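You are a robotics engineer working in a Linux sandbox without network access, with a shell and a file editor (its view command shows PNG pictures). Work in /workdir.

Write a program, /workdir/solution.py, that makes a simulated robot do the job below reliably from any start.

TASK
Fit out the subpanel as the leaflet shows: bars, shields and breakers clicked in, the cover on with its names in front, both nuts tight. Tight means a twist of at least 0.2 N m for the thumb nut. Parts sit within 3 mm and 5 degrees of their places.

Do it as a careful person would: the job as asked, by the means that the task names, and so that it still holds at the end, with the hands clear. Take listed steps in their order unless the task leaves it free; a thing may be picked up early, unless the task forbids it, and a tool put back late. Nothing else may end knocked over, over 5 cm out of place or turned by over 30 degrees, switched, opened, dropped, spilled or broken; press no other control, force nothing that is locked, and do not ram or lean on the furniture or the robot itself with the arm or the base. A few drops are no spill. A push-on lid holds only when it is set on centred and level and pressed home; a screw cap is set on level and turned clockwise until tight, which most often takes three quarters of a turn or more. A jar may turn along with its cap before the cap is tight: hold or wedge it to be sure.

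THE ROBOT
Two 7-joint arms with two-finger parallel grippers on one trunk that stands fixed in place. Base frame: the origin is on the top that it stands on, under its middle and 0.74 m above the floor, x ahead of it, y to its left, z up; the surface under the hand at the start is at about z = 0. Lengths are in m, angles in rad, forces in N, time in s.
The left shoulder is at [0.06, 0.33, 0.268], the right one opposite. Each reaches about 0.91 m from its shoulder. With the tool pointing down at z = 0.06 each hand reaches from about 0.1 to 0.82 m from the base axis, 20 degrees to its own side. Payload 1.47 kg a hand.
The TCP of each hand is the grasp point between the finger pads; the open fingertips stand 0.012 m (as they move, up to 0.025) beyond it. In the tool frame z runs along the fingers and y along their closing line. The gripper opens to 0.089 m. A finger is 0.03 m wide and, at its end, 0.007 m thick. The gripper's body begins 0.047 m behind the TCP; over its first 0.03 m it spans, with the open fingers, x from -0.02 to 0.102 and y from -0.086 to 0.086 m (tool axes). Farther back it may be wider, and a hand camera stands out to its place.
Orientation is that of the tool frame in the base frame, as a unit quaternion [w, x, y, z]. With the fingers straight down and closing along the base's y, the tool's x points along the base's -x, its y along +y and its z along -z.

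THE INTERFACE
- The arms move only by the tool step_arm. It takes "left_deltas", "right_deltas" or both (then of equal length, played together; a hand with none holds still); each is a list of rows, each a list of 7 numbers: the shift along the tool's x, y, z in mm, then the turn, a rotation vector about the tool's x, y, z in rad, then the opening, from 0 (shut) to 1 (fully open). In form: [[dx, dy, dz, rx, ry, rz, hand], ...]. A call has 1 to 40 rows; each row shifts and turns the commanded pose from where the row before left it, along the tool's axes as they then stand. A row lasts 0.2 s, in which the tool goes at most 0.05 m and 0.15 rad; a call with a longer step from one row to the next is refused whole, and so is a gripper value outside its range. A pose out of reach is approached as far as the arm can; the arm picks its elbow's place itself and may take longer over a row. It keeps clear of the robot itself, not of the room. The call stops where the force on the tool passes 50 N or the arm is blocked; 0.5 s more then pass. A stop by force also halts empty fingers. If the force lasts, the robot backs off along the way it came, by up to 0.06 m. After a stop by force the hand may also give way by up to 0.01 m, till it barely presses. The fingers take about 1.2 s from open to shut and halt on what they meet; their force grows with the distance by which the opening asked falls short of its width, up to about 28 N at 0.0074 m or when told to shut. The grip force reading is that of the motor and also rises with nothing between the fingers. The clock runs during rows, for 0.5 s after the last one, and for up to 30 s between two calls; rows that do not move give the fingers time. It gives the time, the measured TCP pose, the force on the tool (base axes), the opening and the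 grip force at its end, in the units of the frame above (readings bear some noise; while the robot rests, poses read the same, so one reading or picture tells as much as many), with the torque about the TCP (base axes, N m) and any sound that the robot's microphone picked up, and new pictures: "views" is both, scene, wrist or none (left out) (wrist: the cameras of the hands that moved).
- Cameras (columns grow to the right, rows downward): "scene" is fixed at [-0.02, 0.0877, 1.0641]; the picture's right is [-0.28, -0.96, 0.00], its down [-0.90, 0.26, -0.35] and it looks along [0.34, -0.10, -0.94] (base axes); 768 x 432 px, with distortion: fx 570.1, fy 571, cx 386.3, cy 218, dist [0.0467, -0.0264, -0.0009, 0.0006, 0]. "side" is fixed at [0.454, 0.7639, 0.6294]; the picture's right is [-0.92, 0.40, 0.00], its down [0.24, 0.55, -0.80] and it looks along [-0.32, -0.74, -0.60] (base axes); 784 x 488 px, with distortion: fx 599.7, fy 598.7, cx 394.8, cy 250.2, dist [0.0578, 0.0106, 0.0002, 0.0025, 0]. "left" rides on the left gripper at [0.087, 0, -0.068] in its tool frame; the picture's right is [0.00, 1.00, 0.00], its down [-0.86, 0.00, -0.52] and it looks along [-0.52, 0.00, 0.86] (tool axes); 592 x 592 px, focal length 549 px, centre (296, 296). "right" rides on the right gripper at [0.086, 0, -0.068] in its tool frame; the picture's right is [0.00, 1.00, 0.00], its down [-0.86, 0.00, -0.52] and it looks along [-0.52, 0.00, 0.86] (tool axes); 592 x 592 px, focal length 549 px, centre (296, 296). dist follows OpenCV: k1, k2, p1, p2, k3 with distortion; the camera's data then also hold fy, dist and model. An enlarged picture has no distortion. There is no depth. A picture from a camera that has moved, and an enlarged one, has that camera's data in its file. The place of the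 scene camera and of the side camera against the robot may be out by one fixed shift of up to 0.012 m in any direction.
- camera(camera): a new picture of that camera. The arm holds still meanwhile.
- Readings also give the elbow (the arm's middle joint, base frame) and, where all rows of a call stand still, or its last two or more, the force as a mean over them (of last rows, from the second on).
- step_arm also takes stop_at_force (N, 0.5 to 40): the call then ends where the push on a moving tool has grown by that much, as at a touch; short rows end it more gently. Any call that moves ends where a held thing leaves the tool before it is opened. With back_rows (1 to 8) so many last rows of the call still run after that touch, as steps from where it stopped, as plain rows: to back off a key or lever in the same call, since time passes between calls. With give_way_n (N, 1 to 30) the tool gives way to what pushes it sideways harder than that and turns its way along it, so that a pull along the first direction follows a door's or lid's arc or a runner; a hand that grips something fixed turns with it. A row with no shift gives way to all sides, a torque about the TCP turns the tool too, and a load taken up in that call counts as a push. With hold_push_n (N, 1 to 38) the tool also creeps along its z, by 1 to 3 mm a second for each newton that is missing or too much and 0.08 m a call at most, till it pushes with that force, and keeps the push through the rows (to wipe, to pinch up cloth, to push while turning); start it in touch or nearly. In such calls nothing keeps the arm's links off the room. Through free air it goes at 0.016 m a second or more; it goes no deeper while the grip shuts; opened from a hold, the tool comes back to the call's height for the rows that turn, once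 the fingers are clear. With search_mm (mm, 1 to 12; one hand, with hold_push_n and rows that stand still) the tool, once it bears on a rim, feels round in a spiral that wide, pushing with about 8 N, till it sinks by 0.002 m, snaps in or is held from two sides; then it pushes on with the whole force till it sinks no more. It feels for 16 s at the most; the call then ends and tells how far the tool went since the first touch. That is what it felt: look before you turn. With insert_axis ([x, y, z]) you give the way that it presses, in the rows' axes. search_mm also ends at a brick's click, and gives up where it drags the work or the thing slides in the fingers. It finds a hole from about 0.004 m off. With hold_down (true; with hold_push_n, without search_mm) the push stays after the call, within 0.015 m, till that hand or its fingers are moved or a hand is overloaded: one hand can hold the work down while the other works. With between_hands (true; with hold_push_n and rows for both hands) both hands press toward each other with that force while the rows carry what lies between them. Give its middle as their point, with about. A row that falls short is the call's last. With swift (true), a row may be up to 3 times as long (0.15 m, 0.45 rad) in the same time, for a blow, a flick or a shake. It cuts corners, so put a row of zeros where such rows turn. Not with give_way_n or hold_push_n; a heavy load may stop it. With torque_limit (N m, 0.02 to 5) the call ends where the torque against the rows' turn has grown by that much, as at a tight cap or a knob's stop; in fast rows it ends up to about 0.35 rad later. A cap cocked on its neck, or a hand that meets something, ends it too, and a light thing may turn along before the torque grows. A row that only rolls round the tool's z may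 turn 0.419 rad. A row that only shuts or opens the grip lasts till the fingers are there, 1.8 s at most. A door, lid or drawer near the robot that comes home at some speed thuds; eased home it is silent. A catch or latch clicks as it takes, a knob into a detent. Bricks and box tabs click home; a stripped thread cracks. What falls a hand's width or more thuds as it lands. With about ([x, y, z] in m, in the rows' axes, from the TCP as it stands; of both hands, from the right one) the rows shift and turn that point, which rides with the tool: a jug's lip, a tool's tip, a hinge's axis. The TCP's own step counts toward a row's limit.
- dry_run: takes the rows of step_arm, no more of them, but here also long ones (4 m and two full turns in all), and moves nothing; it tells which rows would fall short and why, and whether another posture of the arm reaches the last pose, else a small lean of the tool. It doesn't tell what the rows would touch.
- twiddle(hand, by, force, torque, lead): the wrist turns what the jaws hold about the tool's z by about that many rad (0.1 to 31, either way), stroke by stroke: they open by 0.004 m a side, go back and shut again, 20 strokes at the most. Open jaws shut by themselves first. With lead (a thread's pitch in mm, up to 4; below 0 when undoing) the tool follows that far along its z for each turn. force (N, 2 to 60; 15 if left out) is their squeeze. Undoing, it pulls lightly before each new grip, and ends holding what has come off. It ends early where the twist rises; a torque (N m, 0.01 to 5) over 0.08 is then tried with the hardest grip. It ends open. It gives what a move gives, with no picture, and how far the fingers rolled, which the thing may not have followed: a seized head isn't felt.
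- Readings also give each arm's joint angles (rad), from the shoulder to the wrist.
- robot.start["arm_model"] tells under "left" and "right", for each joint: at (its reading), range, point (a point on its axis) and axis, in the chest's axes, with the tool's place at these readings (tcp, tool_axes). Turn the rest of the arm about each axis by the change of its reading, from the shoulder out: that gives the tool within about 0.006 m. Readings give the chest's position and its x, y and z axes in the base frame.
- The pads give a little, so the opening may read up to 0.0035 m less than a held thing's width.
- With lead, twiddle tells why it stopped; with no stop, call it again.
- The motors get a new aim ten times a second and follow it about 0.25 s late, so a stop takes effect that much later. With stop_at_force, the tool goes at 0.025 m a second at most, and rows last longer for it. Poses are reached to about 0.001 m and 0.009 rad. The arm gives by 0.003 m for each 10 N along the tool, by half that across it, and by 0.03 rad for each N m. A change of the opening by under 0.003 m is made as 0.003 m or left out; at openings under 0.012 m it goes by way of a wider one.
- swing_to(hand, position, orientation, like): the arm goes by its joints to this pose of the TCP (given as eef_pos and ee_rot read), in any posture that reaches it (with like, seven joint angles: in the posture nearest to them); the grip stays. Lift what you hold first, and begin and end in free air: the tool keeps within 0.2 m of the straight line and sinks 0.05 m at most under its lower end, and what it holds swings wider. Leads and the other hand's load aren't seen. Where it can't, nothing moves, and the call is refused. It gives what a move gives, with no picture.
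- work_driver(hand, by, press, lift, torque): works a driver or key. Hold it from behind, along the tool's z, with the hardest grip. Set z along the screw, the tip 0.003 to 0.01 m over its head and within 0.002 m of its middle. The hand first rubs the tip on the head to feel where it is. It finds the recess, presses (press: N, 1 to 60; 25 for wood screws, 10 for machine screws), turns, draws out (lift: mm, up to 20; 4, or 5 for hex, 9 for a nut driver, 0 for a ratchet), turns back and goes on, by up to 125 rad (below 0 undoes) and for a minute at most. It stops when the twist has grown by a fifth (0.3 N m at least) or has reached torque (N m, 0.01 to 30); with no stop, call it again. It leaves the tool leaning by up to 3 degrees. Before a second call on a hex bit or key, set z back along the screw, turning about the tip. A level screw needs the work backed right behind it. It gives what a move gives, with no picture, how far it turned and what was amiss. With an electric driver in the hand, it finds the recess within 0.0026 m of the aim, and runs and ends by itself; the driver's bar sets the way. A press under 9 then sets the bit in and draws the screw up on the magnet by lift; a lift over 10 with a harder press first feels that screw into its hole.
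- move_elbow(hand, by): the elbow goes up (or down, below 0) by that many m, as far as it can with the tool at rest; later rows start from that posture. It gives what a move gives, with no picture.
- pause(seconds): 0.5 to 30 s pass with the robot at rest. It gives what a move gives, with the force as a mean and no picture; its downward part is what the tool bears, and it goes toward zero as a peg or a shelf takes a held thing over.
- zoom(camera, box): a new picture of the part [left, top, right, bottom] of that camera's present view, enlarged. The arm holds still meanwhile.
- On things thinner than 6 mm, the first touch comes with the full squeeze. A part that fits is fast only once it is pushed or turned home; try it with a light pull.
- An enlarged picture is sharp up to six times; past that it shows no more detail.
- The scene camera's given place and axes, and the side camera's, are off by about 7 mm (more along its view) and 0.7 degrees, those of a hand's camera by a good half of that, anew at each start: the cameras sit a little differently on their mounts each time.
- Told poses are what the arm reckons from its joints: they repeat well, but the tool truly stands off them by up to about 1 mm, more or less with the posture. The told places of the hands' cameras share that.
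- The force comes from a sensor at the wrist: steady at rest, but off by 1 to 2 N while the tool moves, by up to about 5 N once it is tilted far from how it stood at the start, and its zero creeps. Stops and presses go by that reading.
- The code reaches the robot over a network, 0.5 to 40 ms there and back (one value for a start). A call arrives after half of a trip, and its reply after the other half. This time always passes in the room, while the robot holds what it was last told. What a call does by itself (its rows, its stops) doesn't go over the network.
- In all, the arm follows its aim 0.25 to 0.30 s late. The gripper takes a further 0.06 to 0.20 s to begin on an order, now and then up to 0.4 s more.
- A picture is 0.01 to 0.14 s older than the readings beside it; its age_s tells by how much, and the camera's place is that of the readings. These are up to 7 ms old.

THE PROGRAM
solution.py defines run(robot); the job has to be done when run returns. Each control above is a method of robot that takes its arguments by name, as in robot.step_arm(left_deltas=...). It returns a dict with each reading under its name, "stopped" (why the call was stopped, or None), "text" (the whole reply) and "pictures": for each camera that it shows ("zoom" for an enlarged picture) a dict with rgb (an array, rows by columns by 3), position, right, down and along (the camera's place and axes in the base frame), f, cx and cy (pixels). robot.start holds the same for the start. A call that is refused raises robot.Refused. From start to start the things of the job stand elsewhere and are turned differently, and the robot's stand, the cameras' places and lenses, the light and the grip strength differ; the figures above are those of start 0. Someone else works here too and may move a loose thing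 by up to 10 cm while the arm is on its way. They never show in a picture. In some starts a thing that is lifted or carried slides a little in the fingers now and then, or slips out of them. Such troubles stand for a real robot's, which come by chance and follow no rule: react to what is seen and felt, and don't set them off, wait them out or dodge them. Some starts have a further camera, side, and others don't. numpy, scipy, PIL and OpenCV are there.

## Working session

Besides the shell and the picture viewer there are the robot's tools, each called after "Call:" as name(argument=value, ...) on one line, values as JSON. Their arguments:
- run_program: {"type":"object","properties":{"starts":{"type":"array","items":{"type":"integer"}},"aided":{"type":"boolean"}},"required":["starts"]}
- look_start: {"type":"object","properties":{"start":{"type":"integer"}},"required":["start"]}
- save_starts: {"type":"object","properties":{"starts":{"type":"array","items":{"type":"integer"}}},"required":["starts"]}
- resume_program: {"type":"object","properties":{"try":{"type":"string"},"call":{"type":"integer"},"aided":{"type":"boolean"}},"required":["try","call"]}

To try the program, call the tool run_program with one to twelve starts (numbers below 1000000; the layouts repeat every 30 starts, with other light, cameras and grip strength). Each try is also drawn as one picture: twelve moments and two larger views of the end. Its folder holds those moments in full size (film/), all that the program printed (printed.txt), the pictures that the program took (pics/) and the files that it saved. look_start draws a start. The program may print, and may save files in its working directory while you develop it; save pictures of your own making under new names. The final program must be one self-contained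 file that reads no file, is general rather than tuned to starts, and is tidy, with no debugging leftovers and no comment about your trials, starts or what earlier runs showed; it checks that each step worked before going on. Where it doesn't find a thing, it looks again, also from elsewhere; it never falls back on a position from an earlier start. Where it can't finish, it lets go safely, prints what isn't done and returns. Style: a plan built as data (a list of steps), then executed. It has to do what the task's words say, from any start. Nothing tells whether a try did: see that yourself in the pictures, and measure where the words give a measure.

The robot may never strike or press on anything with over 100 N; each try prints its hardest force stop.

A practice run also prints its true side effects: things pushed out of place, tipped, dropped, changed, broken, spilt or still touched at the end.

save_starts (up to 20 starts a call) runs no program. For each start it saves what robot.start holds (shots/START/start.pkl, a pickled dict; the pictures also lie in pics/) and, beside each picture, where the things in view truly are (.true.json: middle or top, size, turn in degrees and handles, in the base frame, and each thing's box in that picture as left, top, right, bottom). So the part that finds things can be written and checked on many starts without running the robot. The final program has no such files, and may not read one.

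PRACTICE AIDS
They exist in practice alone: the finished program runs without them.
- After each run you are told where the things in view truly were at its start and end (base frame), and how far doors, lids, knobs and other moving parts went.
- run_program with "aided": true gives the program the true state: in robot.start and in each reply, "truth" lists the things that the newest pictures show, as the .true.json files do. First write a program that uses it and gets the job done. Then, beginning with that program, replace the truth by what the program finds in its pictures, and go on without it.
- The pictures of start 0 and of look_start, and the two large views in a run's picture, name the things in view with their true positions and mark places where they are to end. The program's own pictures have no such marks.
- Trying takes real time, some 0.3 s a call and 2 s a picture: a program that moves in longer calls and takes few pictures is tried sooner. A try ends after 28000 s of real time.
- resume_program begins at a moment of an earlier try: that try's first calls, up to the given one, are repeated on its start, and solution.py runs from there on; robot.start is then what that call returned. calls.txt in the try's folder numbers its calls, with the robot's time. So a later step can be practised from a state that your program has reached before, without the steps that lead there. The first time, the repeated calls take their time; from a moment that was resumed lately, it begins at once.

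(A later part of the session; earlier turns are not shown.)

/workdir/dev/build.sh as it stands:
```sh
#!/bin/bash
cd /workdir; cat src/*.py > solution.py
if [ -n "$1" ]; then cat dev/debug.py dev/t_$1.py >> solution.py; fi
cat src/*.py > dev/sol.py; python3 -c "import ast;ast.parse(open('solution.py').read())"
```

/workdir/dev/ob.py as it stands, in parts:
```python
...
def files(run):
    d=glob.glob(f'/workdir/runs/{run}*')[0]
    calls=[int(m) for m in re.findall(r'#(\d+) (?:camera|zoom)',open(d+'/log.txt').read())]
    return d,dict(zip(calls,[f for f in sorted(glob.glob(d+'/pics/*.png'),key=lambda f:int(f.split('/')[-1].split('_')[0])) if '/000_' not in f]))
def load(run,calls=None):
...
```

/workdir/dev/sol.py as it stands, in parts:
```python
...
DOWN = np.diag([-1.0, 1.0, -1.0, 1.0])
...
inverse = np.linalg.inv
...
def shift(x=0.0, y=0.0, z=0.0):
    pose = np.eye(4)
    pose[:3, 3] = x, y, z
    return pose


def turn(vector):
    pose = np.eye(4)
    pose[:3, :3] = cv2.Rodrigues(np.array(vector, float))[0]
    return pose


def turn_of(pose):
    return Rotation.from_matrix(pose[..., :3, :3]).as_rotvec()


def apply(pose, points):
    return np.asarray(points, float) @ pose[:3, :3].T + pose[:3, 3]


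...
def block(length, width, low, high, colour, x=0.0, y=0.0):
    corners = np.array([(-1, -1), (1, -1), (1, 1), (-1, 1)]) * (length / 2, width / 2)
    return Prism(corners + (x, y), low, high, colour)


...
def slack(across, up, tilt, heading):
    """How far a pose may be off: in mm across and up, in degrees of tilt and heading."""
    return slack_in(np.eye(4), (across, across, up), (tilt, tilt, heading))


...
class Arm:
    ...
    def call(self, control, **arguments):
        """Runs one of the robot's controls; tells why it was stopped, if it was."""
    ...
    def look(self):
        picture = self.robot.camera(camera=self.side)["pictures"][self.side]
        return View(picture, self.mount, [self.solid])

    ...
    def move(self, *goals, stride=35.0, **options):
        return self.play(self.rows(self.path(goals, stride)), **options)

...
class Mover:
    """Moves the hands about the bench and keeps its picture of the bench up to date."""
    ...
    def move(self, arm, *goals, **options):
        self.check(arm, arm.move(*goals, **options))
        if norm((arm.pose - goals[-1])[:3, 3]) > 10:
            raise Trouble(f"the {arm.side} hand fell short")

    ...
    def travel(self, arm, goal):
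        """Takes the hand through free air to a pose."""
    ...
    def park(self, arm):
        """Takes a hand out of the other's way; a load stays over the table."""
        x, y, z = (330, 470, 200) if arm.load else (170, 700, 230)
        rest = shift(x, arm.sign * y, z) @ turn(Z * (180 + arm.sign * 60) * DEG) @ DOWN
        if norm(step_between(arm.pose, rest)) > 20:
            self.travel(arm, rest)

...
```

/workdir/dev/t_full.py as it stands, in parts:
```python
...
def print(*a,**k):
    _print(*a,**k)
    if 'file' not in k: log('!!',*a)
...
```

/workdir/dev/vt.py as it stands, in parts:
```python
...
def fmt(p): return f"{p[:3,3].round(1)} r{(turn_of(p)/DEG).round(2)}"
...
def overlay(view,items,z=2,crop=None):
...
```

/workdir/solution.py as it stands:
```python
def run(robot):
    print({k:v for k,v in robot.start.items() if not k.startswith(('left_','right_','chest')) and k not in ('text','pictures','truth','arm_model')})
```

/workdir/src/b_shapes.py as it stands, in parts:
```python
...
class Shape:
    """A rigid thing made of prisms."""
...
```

```bash
cd /workdir/dev; cat > q.py <<'E'
from ob import *
V=load('023_start4',[20,22,114,151]); 
v=V[20]; sh,T=v.screens[0]; print(v.o['hand'][0][0], fmt(inverse(T)@v.told))
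v.screens=[]; v.rgb=255*(v.rgb/255)**0.5
im=cv2.resize(v.rgb[330:,:,::-1].astype(np.uint8),None,fx=3,fy=3,interpolation=cv2.INTER_CUBIC)
im2=overlay(v,[(Shape(sh.prisms[:4],1.5),T)],z=3)[990:]
cv2.imwrite('/tmp/m.png',np.hstack([im[:,:560],im[:,-560:],im2[:,:560]]))
E
python3 q.py; sed -n 1,125p ../src/b_shapes.py
```

```text
88.8 [ 86.6  -0.3 -68.5] r[-24.37 -24.37  87.63]
# ---------------------------------------------------------------- solid models

class Prism:
    """A convex outline in x and y, drawn out from low to high in z."""

    def __init__(self, outline, low, high, colour, smooth=False):
        self.outline = np.array(outline, float)
        self.low, self.high, self.colour, self.smooth = low, high, colour, smooth
        self.sides = np.roll(self.outline, -1, axis=0) - self.outline
        outward = unit(np.c_[self.sides[:, 1], -self.sides[:, 0], np.zeros(len(self.sides))])
        self.normals = np.vstack([outward, Z, -Z])
        self.offsets = np.r_[(outward[:, :2] * self.outline).sum(1), high, -low]

    def moved(self, pose):
        """The prism at an upright pose."""
        return Prism(self.outline @ pose[:2, :2].T + pose[:2, 3], self.low + pose[2, 3],
                     self.high + pose[2, 3], self.colour, self.smooth)

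    def distance(self, points):
        return (self.normals @ points.T - self.offsets[:, None]).max(0)

    def entry(self, origin, rays, grow=0.0):
        """How far along each ray the prism begins; infinite where the ray misses it."""
        rate = self.normals @ rays.T + 1e-12
        reach = (self.offsets + grow - self.normals @ origin)[:, None] / rate
        near = np.where(rate < 0, reach, 0).max(0)
        far = np.where(rate > 0, reach, np.inf).min(0)
        return np.where((0 < near) & (near < far), near, np.inf)

    def edges(self, spacing):
        """Rows of: point, direction, the normals of both faces, and 1 on a smooth flank."""
        thin = self.high - self.low < 1
        levels = [(self.high, Z), (self.low, -Z)]
        if thin:
            del levels[int(self.low >= 0)]
        flanks = self.normals[:-2]
        for i, (corner, side) in enumerate(zip(self.outline, self.sides)):
            for share, (z, cap) in itertools.product(spread(0, 1, spacing / norm(side)), levels):
                yield np.r_[corner + share * side, z, unit(side), 0, flanks[i], cap, 0]
            for z in [] if thin else spread(self.low, self.high, spacing):
                yield np.r_[corner, z, Z, flanks[i], flanks[i - 1], self.smooth]

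    def skin(self, spacing):
        """Points all over the surface."""
        rim = np.vstack([corner + np.outer(np.arange(0, 1, spacing / norm(side)), side)
                         for corner, side in zip(self.outline, self.sides)])
        (x0, y0), (x1, y1) = self.outline.min(0), self.outline.max(0)
        caps = lattice(spread(x0, x1, spacing), spread(y0, y1, spacing), (self.low, self.high))
        levels = np.linspace(self.low, self.high, int((self.high - self.low) / spacing) + 2)
        return np.vstack([caps[self.distance(caps) < 1e-6]]
                         + [np.c_[rim, np.full(len(rim), z)] for z in levels])


def block(length, width, low, high, colour, x=0.0, y=0.0):
    corners = np.array([(-1, -1), (1, -1), (1, 1), (-1, 1)]) * (length / 2, width / 2)
    return Prism(corners + (x, y), low, high, colour)


def disc(diameter, low, high, colour, x=0.0, y=0.0, corners=24):
    angles = np.arange(corners) * 2 * np.pi / corners
    outline = np.c_[np.cos(angles), np.sin(angles)] * diameter / 2 / np.cos(np.pi / corners)
    return Prism(outline + (x, y), low, high, colour, smooth=True)


def frame(outer, inner, low, high, colour, x=0.0, y=0.0):
    """Four walls round a rectangular opening."""
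    end, side = (outer[0] - inner[0]) / 2, (outer[1] - inner[1]) / 2
    return [wall for sign in (-1, 1) for wall in (
        block(outer[0], side, low, high, colour, x, y + sign * (inner[1] + side) / 2),
        block(end, inner[1], low, high, colour, x + sign * (inner[0] + end) / 2, y))]


class Shape:
    """A rigid thing made of prisms."""

    def __init__(self, prisms, spacing=2.0):
        self.prisms, self.spacing = prisms, spacing
        self.colours = np.array([prism.colour for prism in prisms] + [""])
        self.skin = np.vstack([prism.skin(2 * spacing) for prism in prisms
                               if prism.high - prism.low >= 1])
        self.low, self.high = self.skin.min(0), self.skin.max(0)
        self.middle = (self.low + self.high) / 2
        self.radius = norm(self.skin - self.middle, axis=1).max()

    def edges(self):
        return np.vstack([self._open_edges(prism) for prism in self.prisms])

    def patches(self):
        """Equal bits of the surface, seen from six sides: points, normals and colours."""
        found = []
        for normal in (X, Y, Z, -X, -Y, -Z):
            steps = [spread(low, high, self.radius / 7) if not along else low
                     for low, high, along in zip(self.low, self.high, normal)]
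            origin = self.middle + 1e5 * normal
            rays = lattice(*steps) - origin
            found += [(origin + ray * reach, normal, self.colours[i]) for ray, reach, i
                      in zip(rays, *self.cast(np.eye(4), origin, rays)) if i >= 0]
        return [np.array(column) for column in zip(*found)]

    def _colour_at(self, points):
        index = np.full(len(points), -1)
        for i, prism in enumerate(self.prisms):
            index[prism.distance(points) < 0] = i
        return self.colours[index]

    def _open_edges(self, prism):
        """The prism's edges but for those that are buried or flush with a like colour."""
        edges = np.array(list(prism.edges(self.spacing)))
        points, first, second = edges[:, :3], 0.2 * edges[:, 6:9], 0.2 * edges[:, 9:12]
        over, past_first, past_second = (self._colour_at(points + offset) for offset in
                                         (first + second, first - second, second - first))
        buried = (past_first != "") & (past_second != "")
        flush = (over == "") & ((past_first == prism.colour) | (past_second == prism.colour))
        bevelled = (past_first == "") & (past_second == "") & (prism.high - prism.low >= 1)
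        edges[bevelled, :3] -= 0.7 * (first + second)[bevelled]
        return edges[~buried & ~flush]

    def near(self, pose, points, limit):
        """The points within about limit of the shape, in its frame, and their distances."""
        points = apply(inverse(pose), points)
        for axis in range(3):
            along = points[:, axis]
            points = points[(along > self.low[axis] - limit) & (along < self.high[axis] + limit)]
```

View /tmp/m.png

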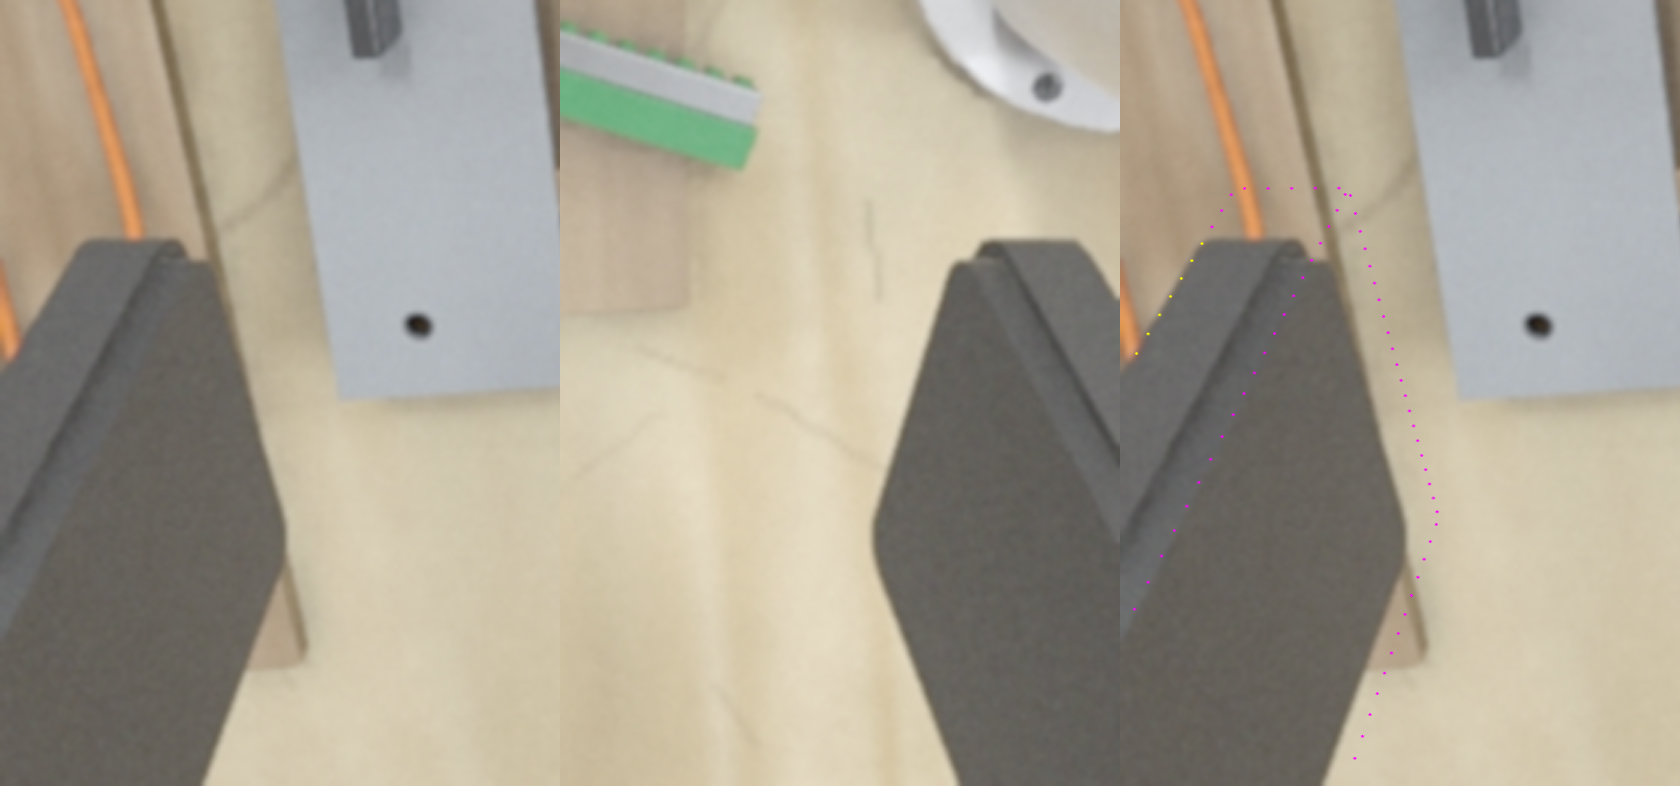

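```bash
cd /workdir/dev; cat > q.py <<'E'
from ob import *
def fingers(h=44.45,pad=2.5,t=7,tp=11,tt=12,w=30,wp=30):
    return Shape([block(W,o-i,-28,T,'black',0,s*(i+o)/2) for W,i,o,T in ((wp,h,h+pad,tp),(w,h+pad,h+t,tt)) for s in (-1,1)],1.0)
F=fingers(); out=[];ims=[]
for run in ['020_start2','020_start5','020_start10','020_start12','021_start9','021_start15','021_start22','021_start28','023_start39','023_start4','023_start6','023_start7']:
    V=load(run,list(range(1,42)))
    for side in ('left','right'):
        vs=[v for v in V.values() if v.o['side']==side and v.o['hand'][side=='right'][0]>88]; mount=vs[-1].o['mount']; R=[]
        for v in vs:
            v.pose=v.told@mount; v.screens=[]; r=fit([v],F,v.tool,slack(2,2,.01,.01)); R.append([*(inverse(v.tool)@r.pose)[:3,3],r.support])
        R=np.array(R); print(run,side,np.median(R,0),R.std(0),fmt(mount)); out.append(np.median(R,0))
        ims.append(overlay(v,[(F,r.pose)],z=3)[1100:,:420])
print(np.mean(out,0),np.std(out,0))
cv2.imwrite('/tmp/m.png',np.hstack(ims[::6]))
E
python3 q.py
```

```text
020_start2 left [-0.4   0.14  0.49  0.58] [0.18 0.32 0.22 0.06] [-1.4 -2.6 -0.4] r[-0.21  0.4   0.19]
020_start2 right [-0.44  0.32  0.39  0.67] [0.42 0.37 0.17 0.04] [1.1 4.1 6.1] r[-0.38 -0.08 -0.11]
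020_start5 left [-0.21  0.23  0.42  0.63] [0.28 0.22 0.13 0.07] [-1.6 -0.9  4.2] r[-0.01  0.13  0.15]
020_start5 right [ 0.79  0.4  -0.08  0.59] [0.67 0.76 0.19 0.06] [ 1.3  1.7 -1.4] r[0.16 0.33 0.06]
020_start10 left [-0.06  0.3   0.11  0.5 ] [0.37 0.29 0.17 0.09] [-2.8 -3.2 -1.6] r[-0.36  0.13  0.17]
020_start10 right [0.21 0.24 0.25 0.54] [0.35 0.49 0.24 0.06] [-0.5 -0.4 -3.8] r[0.18 0.22 0.14]
020_start12 left [-0.11  0.36 -0.07  0.66] [0.33 0.16 0.17 0.03] [-0.3 -1.5 13.7] r[-0.14  0.24  0.13]
020_start12 right [ 0.18  0.29 -0.24  0.58] [0.54 0.51 0.22 0.04] [-1.8 -3.6  2.2] r[ 0.32 -0.06  0.05]
021_start9 left [-0.19 -0.28  0.05  0.56] [0.63 0.43 0.22 0.08] [-2.4 -5.8 -5.8] r[0.19 0.08 0.22]
021_start9 right [-0.53  0.38  0.01  0.64] [0.53 0.81 0.22 0.06] [ 1.9 -5.9  7.8] r[ 0.28 -0.14 -0.16]
021_start15 left [-0.04 -0.41  0.29  0.59] [0.32 0.28 0.21 0.07] [1.2 1.2 2.8] r[ 0.07  0.05 -0.02]
021_start15 right [0.14 0.04 0.34 0.58] [0.29 0.35 0.07 0.09] [ -0.9   0.1 -10. ] r[0.1  0.14 0.16]
021_start22 left [ 0.14 -0.17  0.06  0.51] [0.71 0.23 0.14 0.05] [ 0.6 -1.9 -6.4] r[-0.17 -0.1  -0.07]
021_start22 right [ 0.04 -0.38  0.27  0.66] [0.87 0.72 0.31 0.03] [0.8 1.8 8.9] r[-0.01 -0.48 -0.28]
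021_start28 left [-0.08  0.13  0.28  0.58] [0.31 0.37 0.23 0.06] [-5.4 -1.8  2.6] r[ 0.02 -0.22  0.2 ]
021_start28 right [ 0.09 -0.09 -0.08  0.55] [0.52 0.37 0.14 0.07] [-3.1 -4.  -8.5] r[ 0.   -0.16  0.08]
023_start39 left [-0.19  0.01  0.19  0.58] [0.45 0.38 0.22 0.08] [ 3.  -2.1  2.6] r[ 0.03  0.09 -0.18]
023_start39 right [ 0.22  0.36 -0.22  0.45] [0.65 0.46 0.4  0.06] [ 0.7 -0.9 -3.5] r[-0.05 -0.23 -0.15]
023_start4 left [-1.36 -1.01 -1.04  0.52] [0.11 0.21 0.18 0.06] [-2.4  0.7  0.5] r[-0.05  0.12  0.17]
023_start4 right [ 0.25 -0.46 -0.23  0.57] [0.9  0.68 0.27 0.06] [ 1.4 -0.8  2.4] r[-0.04 -0.01 -0.07]
023_start6 left [-0.01 -0.51 -0.09  0.6 ] [0.37 0.19 0.1  0.08] [-1.5  1.2  2.5] r[-0.19 -0.36 -0.03]
023_start6 right [ 0.23 -0.02 -0.85  0.62] [0.48 0.43 0.26 0.06] [-1.1 -4.8  1.2] r[ 0.16 -0.21 -0.04]
023_start7 left [-0.13  0.08  0.36  0.58] [0.23 0.17 0.19 0.05] [-0.7 -2.1  3.8] r[0.11 0.18 0.1 ]
023_start7 right [0.14 0.38 0.57 0.57] [1.16 0.75 0.33 0.07] [ 0.6  1.  -3.4] r[ 0.04  0.13 -0.08]
[-0.05  0.01  0.05  0.58] [0.38 0.36 0.38 0.05]
```

View /tmp/m.png

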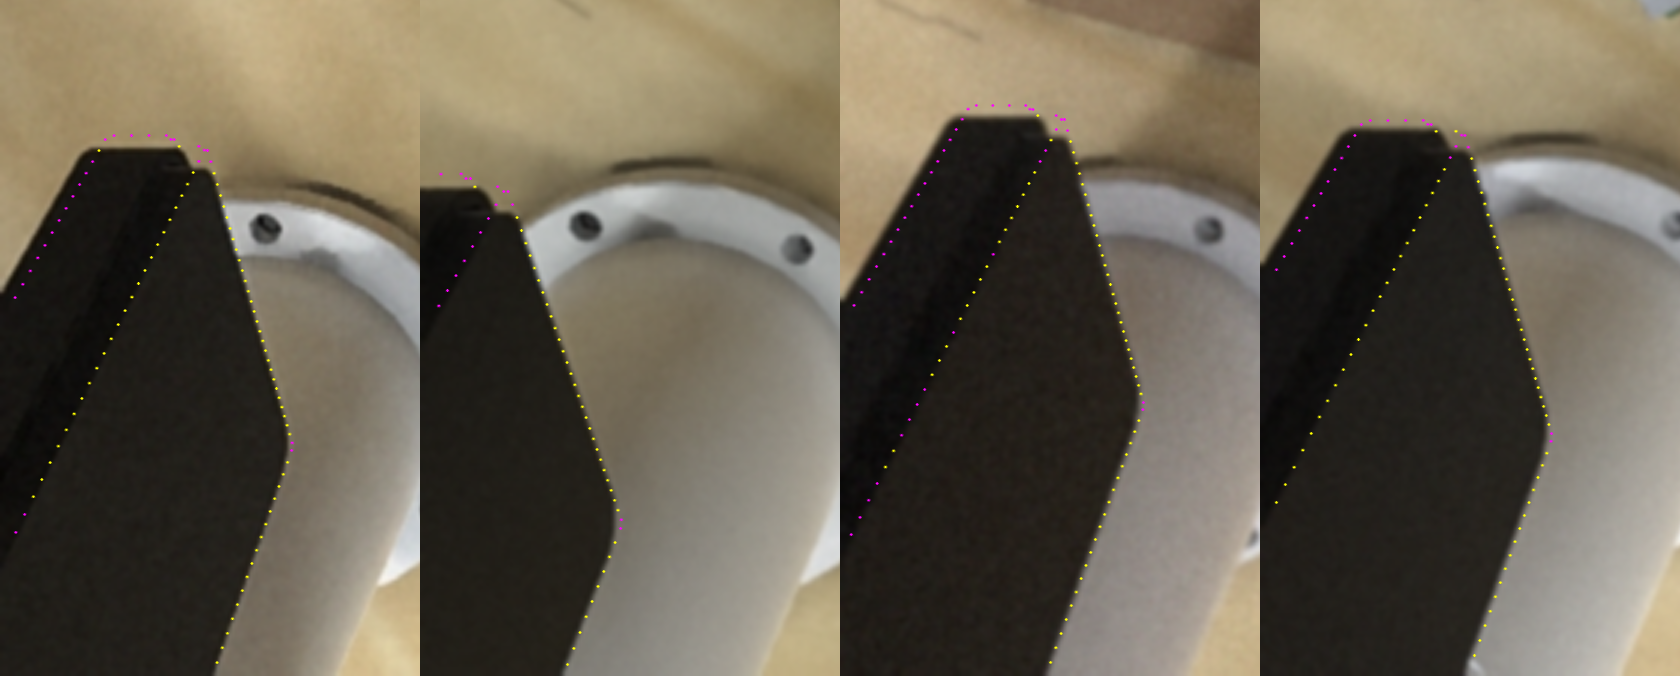

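```bash
cd /workdir/dev; cat > q.py <<'E'
from ob import *
S={}
for run in ['023_start39','023_start4','023_start6','023_start7']:
    d,F=files(run); log=open(d+'/log.txt').read(); kind=dict((int(a),b) for a,b in re.findall(r'#(\d+) (\w+)',log))
    for side in ('left','right'):
        R=[]
        for o in pickle.load(open(d+'/obs.pkl','rb')):
            if o['side']!=side: continue
            import json; j=json.load(open(F[o['call']][:-3]+'json')); T=o['hand'][side=='right'][1]
            told=shift(*np.array(j['position'])*1000); told[:3,:3]=Rotation.from_matrix(np.stack([j['right'],j['down'],j['along']],1)).as_matrix()
            R.append((kind[o['call']-1],inverse(T)@told))
        M=np.median([r[1] for r in R],0)
        for k,C in R: S.setdefault(k,[]).append(np.r_[(C@inverse(M))[:3,3],turn_of(C@inverse(M))/DEG])
for k,v in S.items(): print(k,len(v),np.std(v,0),np.abs(v).max(0))
print({k:v for k,v in j.items()})
E
python3 q.py; grep -a -m2 camera ../runs/023_start4/log.txt
```

```text
swing 222 [0.53 0.44 0.21 0.06 0.07 0.04] [1.2  1.94 0.54 0.24 0.3  0.14]
step_ 95 [0.42 0.46 0.21 0.07 0.06 0.04] [1.24 1.64 1.06 0.21 0.16 0.15]
{'position': [0.3228, 0.105, 0.216], 'right': [0.065, -0.9979, 0.0029], 'down': [-0.8527, -0.0541, 0.5196], 'along': [-0.5183, -0.0362, -0.8544], 'f': 548.8, 'cx': 296.0, 'cy': 296.0, 'age_s': 0.021}
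  #6 camera {'camera': 'left'} 
  #8 camera {'camera': 'left'} 
```

```bash
cd /workdir/dev; cat > t_settle.py <<'E'
def run(robot):
    w=Mover(robot); L,R=w.arms
    w.park(R)
    def series(tag):
        rows=[]; C=None
        for i in range(6):
            p=L.pose; v=L.look(); rows.append((p,v.told)); L.call(robot.pause,seconds=0.5)
        P,T=rows[-1]; C=inverse(P)@T
        print(tag,' | '.join(f"{(p-P)[:3,3].round(1)} {(t@inverse(C)-P)[:3,3].round(1)}" for p,t in rows[:5]).replace('  ',' '))
    for T in (shift(330,200,200)@DOWN, shift(230,60,150)@turn(Z*1)@DOWN, shift(400,-150,150)@turn(Z*2)@DOWN):
        w.travel(L,T); series('swing')
        L.move(shift(z=50)@T,stride=20); series('rise')
        print('off',(L.pose-shift(z=50)@T)[:3,3])
E
./build.sh settle
```

```text
(no output)
```

Call:
run_program(starts=[4], aided=true)

```text
start 4: the program ran to its end; ended at 51 s after 79 calls; force stops 0; side effects: none; picture: runs/027_start4/film.png
truly, at the start (base frame, m): subpanel box middle [0.302, 0.013, 0.036], turned -165.0 degrees; panel cover middle [0.357, 0.296, 0.037], turned -93.0 degrees; neutral bar middle [0.209, 0.248, 0.02], turned -93.0 degrees; ground bar middle [0.197, 0.364, 0.015], turned -25.0 degrees; lug shield middle [0.23, -0.188, 0.019], turned 151.0 degrees; lug shield middle [0.236, -0.264, 0.019], turned -91.0 degrees; thirty amp breaker middle [0.431, -0.267, 0.039], turned -91.0 degrees; twenty amp breaker middle [0.316, -0.327, 0.039], turned -91.0 degrees; fifteen amp breaker middle [0.428, -0.391, 0.039], turned -91.0 degrees; fifteen amp breaker middle [0.319, -0.203, 0.039], turned -91.0 degrees; twenty amp breaker middle [0.413, -0.191, 0.021], turned 28.0 degrees; thirty amp breaker middle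 [0.318, -0.265, 0.039], turned -91.0 degrees; twenty amp breaker middle [0.429, -0.329, 0.039], turned -91.0 degrees; fifteen amp breaker middle [0.315, -0.389, 0.039], turned -91.0 degrees; thumb nut middle [0.234, -0.324, 0.017], turned -91.0 degrees; thumb nut middle [0.233, -0.384, 0.017], turned -91.0 degrees
truly, at the end (base frame, m): subpanel box middle [0.302, 0.013, 0.036], turned -165.0 degrees; panel cover middle [0.357, 0.296, 0.037], turned -93.0 degrees; neutral bar middle [0.209, 0.248, 0.02], turned -93.0 degrees; ground bar middle [0.197, 0.364, 0.015], turned -25.0 degrees; lug shield middle [0.23, -0.188, 0.019], turned 151.0 degrees; lug shield middle [0.236, -0.264, 0.019], turned -91.0 degrees; thirty amp breaker middle [0.431, -0.267, 0.039], turned -91.0 degrees; twenty amp breaker middle [0.316, -0.327, 0.039], turned -91.0 degrees; fifteen amp breaker middle [0.428, -0.391, 0.039], turned -91.0 degrees; fifteen amp breaker middle [0.319, -0.203, 0.039], turned -91.0 degrees; twenty amp breaker middle [0.413, -0.191, 0.021], turned 28.0 degrees; thirty amp breaker middle [0.318, -0.265, 0.039], turned -91.0 degrees; twenty amp breaker middle [0.429, -0.329, 0.039], turned -91.0 degrees; fifteen amp breaker middle [0.315, -0.389, 0.039], turned -91.0 degrees; thumb nut middle [0.234, -0.324, 0.017], turned -91.0 degrees; thumb nut middle [0.233, -0.384, 0.017], turned -91.0 degrees
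swing [-0.4 0.3 -0.3] [-0.3 0.2 -0.2] | [0. 0. 0.] [-0. 0. -0.] | [0. 0. 0.] [0. 0. 0.] | [ 0.  0. -0.1] [-0. 0. -0.] | [0. 0. 0.] [ 0. -0. 0.]
rise [ 0. -0.1 0.5] [-0.1 0.  0.5] | [0. 0. 0.] [-0. 0. -0.] | [0. 0. 0.] [0. 0. 0.] | [0. 0. 0.] [ 0. 0. -0.] | [0. 0. 0.] [ 0. 0. -0.]
off [ 0.1  0.3 -0.1]
swing [-0.2 -0.2 -0.1] [-0.1 -0.2 -0.1] | [0. 0. 0.1] [-0. -0. -0.] | [0. 0. 0.] [-0. 0. -0.] | [0. 0. 0.] [-0. 0. -0.] | [0. 0. 0.] [ 0. -0. -0.]
rise [-0.1 0.  0.3] [-0.1 0.  0.3] | [0. 0. 0.] [-0.  0. -0.1] | [0. 0. 0.] [ 0. 0. -0.] | [0. 0. 0.] [ 0. 0. -0.] | [0. 0. 0.] [ 0. 0. -0.]
off [-0.8 -0.1 -0.2]
swing [ 0.3 0.1 -1. ] [ 0.2 0.1 -1. ] | [0. 0. 0.] [ 0. -0.  0.1] | [0. 0. 0.] [0. 0. 0.] | [0. 0. 0.] [0. 0. 0.] | [0. 0. 0.] [0. 0. 0.1]
rise [ 0.  0.4 -0.2] [ 0.1 0.2 -0.1] | [0. 0. 0.] [-0. -0.1 -0.1] | [0. 0. 0.] [-0. -0. -0.] | [0. 0. 0.] [ 0. -0. 0.] | [0. 0. 0.] [ 0. -0. 0.]
off [-0.7  0.1  0.1]
```

```bash
cd /workdir/dev; cat > q.py <<'E'
from ob import *
def fingers(h=44.45,pad=2.5,t=7.6,tp=11,tt=12,w=30,wp=30):
    return Shape([block(W,o-i,-28,T,'black',0,s*(i+o)/2) for W,i,o,T in ((wp,h,h+t,tp),) for s in (-1,1)],1.0)
F=fingers(); out=[];ims=[]
for run in ['020_start2','020_start5','021_start9','021_start22','023_start39','023_start4','023_start6','023_start7']:
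    V=load(run,list(range(1,42)))
    for side in ('left','right'):
        vs=[v for v in V.values() if v.o['side']==side and v.o['hand'][side=='right'][0]>88]; mount=vs[-1].o['mount']; R=[]; C=np.mean([(inverse(v.tool)@v.told)[:3,3] for v in vs],0)
        for v in vs:
            v.told[:3,3]=apply(v.tool,C); v.pose=v.told@mount; v.screens=[]; r=fit([v],F,v.tool,slack(2,2,.01,.01)); R.append([*(inverse(v.tool)@r.pose)[:3,3],r.support])
        R=np.array(R); print(run,side,np.median(R,0),R.std(0),C,turn_of(inverse(v.tool@LENS)@v.told)/DEG); out.append(np.median(R,0))
print(np.mean(out,0),np.std(out,0))
E
python3 q.py
```

```text
020_start2 left [-0.11  0.08  0.41  0.65] [0.12 0.18 0.1  0.04] [ 86.56   0.02 -68.24] [ 0.12 -0.03 90.  ]
020_start2 right [-0.07  0.13  0.31  0.7 ] [0.05 0.23 0.07 0.04] [ 86.7    0.06 -68.55] [ 0.04 -0.03 90.05]
020_start5 left [-0.19  0.15  0.37  0.71] [0.05 0.12 0.07 0.06] [ 86.73  -0.07 -68.24] [ 0.04  0.05 89.99]
020_start5 right [ 0.52  0.32 -0.02  0.68] [0.17 0.11 0.14 0.03] [ 86.97   0.07 -68.52] [ 0.12 -0.03 89.99]
021_start9 left [-0.21 -0.01 -0.03  0.67] [0.18 0.17 0.11 0.07] [ 86.62  -0.06 -68.31] [-0.11  0.07 89.97]
021_start9 right [-0.4   0.31  0.07  0.74] [0.14 0.19 0.17 0.06] [ 86.61   0.05 -68.51] [-0.04  0.12 89.91]
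021_start22 left [ 0.19 -0.15 -0.03  0.64] [0.13 0.17 0.15 0.06] [ 86.71  -0.1  -68.23] [ 0.14  0.03 90.04]
021_start22 right [-0.07 -0.2   0.21  0.72] [0.17 0.18 0.13 0.04] [ 86.8   -0.12 -68.66] [-0.11 -0.18 89.98]
023_start39 left [-0.1   0.    0.13  0.66] [0.24 0.14 0.18 0.07] [ 86.71  -0.11 -68.35] [-0.13  0.03 90.04]
023_start39 right [ 0.17  0.09 -1.11  0.49] [0.16 0.15 0.65 0.06] [ 86.55  -0.04 -68.7 ] [ 0.03 -0.01 89.94]
023_start4 left [-1.13 -0.95 -1.05  0.61] [0.12 0.13 0.07 0.05] [ 86.65  -0.07 -68.18] [-0.12 -0.08 89.99]
023_start4 right [ 0.26 -0.42 -0.31  0.64] [0.18 0.09 0.07 0.05] [ 86.62   0.08 -68.59] [ 0.04 -0.07 89.97]
023_start6 left [-0.12 -0.36 -0.17  0.68] [0.06 0.19 0.1  0.08] [ 86.72  -0.02 -68.13] [ 0.07 -0.14 90.13]
023_start6 right [ 0.32 -0.18 -0.77  0.67] [0.21 0.16 0.08 0.06] [ 86.93  -0.08 -68.32] [ 0.04 -0.08 89.98]
023_start7 left [-0.04  0.09  0.25  0.69] [0.08 0.14 0.08 0.04] [ 86.6    0.   -68.24] [-0.05 -0.02 89.95]
023_start7 right [0.24 0.44 0.57 0.62] [0.13 0.14 0.13 0.03] [ 86.71   0.1  -68.57] [-0.11  0.01 90.  ]
[-0.05 -0.04 -0.07  0.66] [0.36 0.33 0.49 0.06]
```

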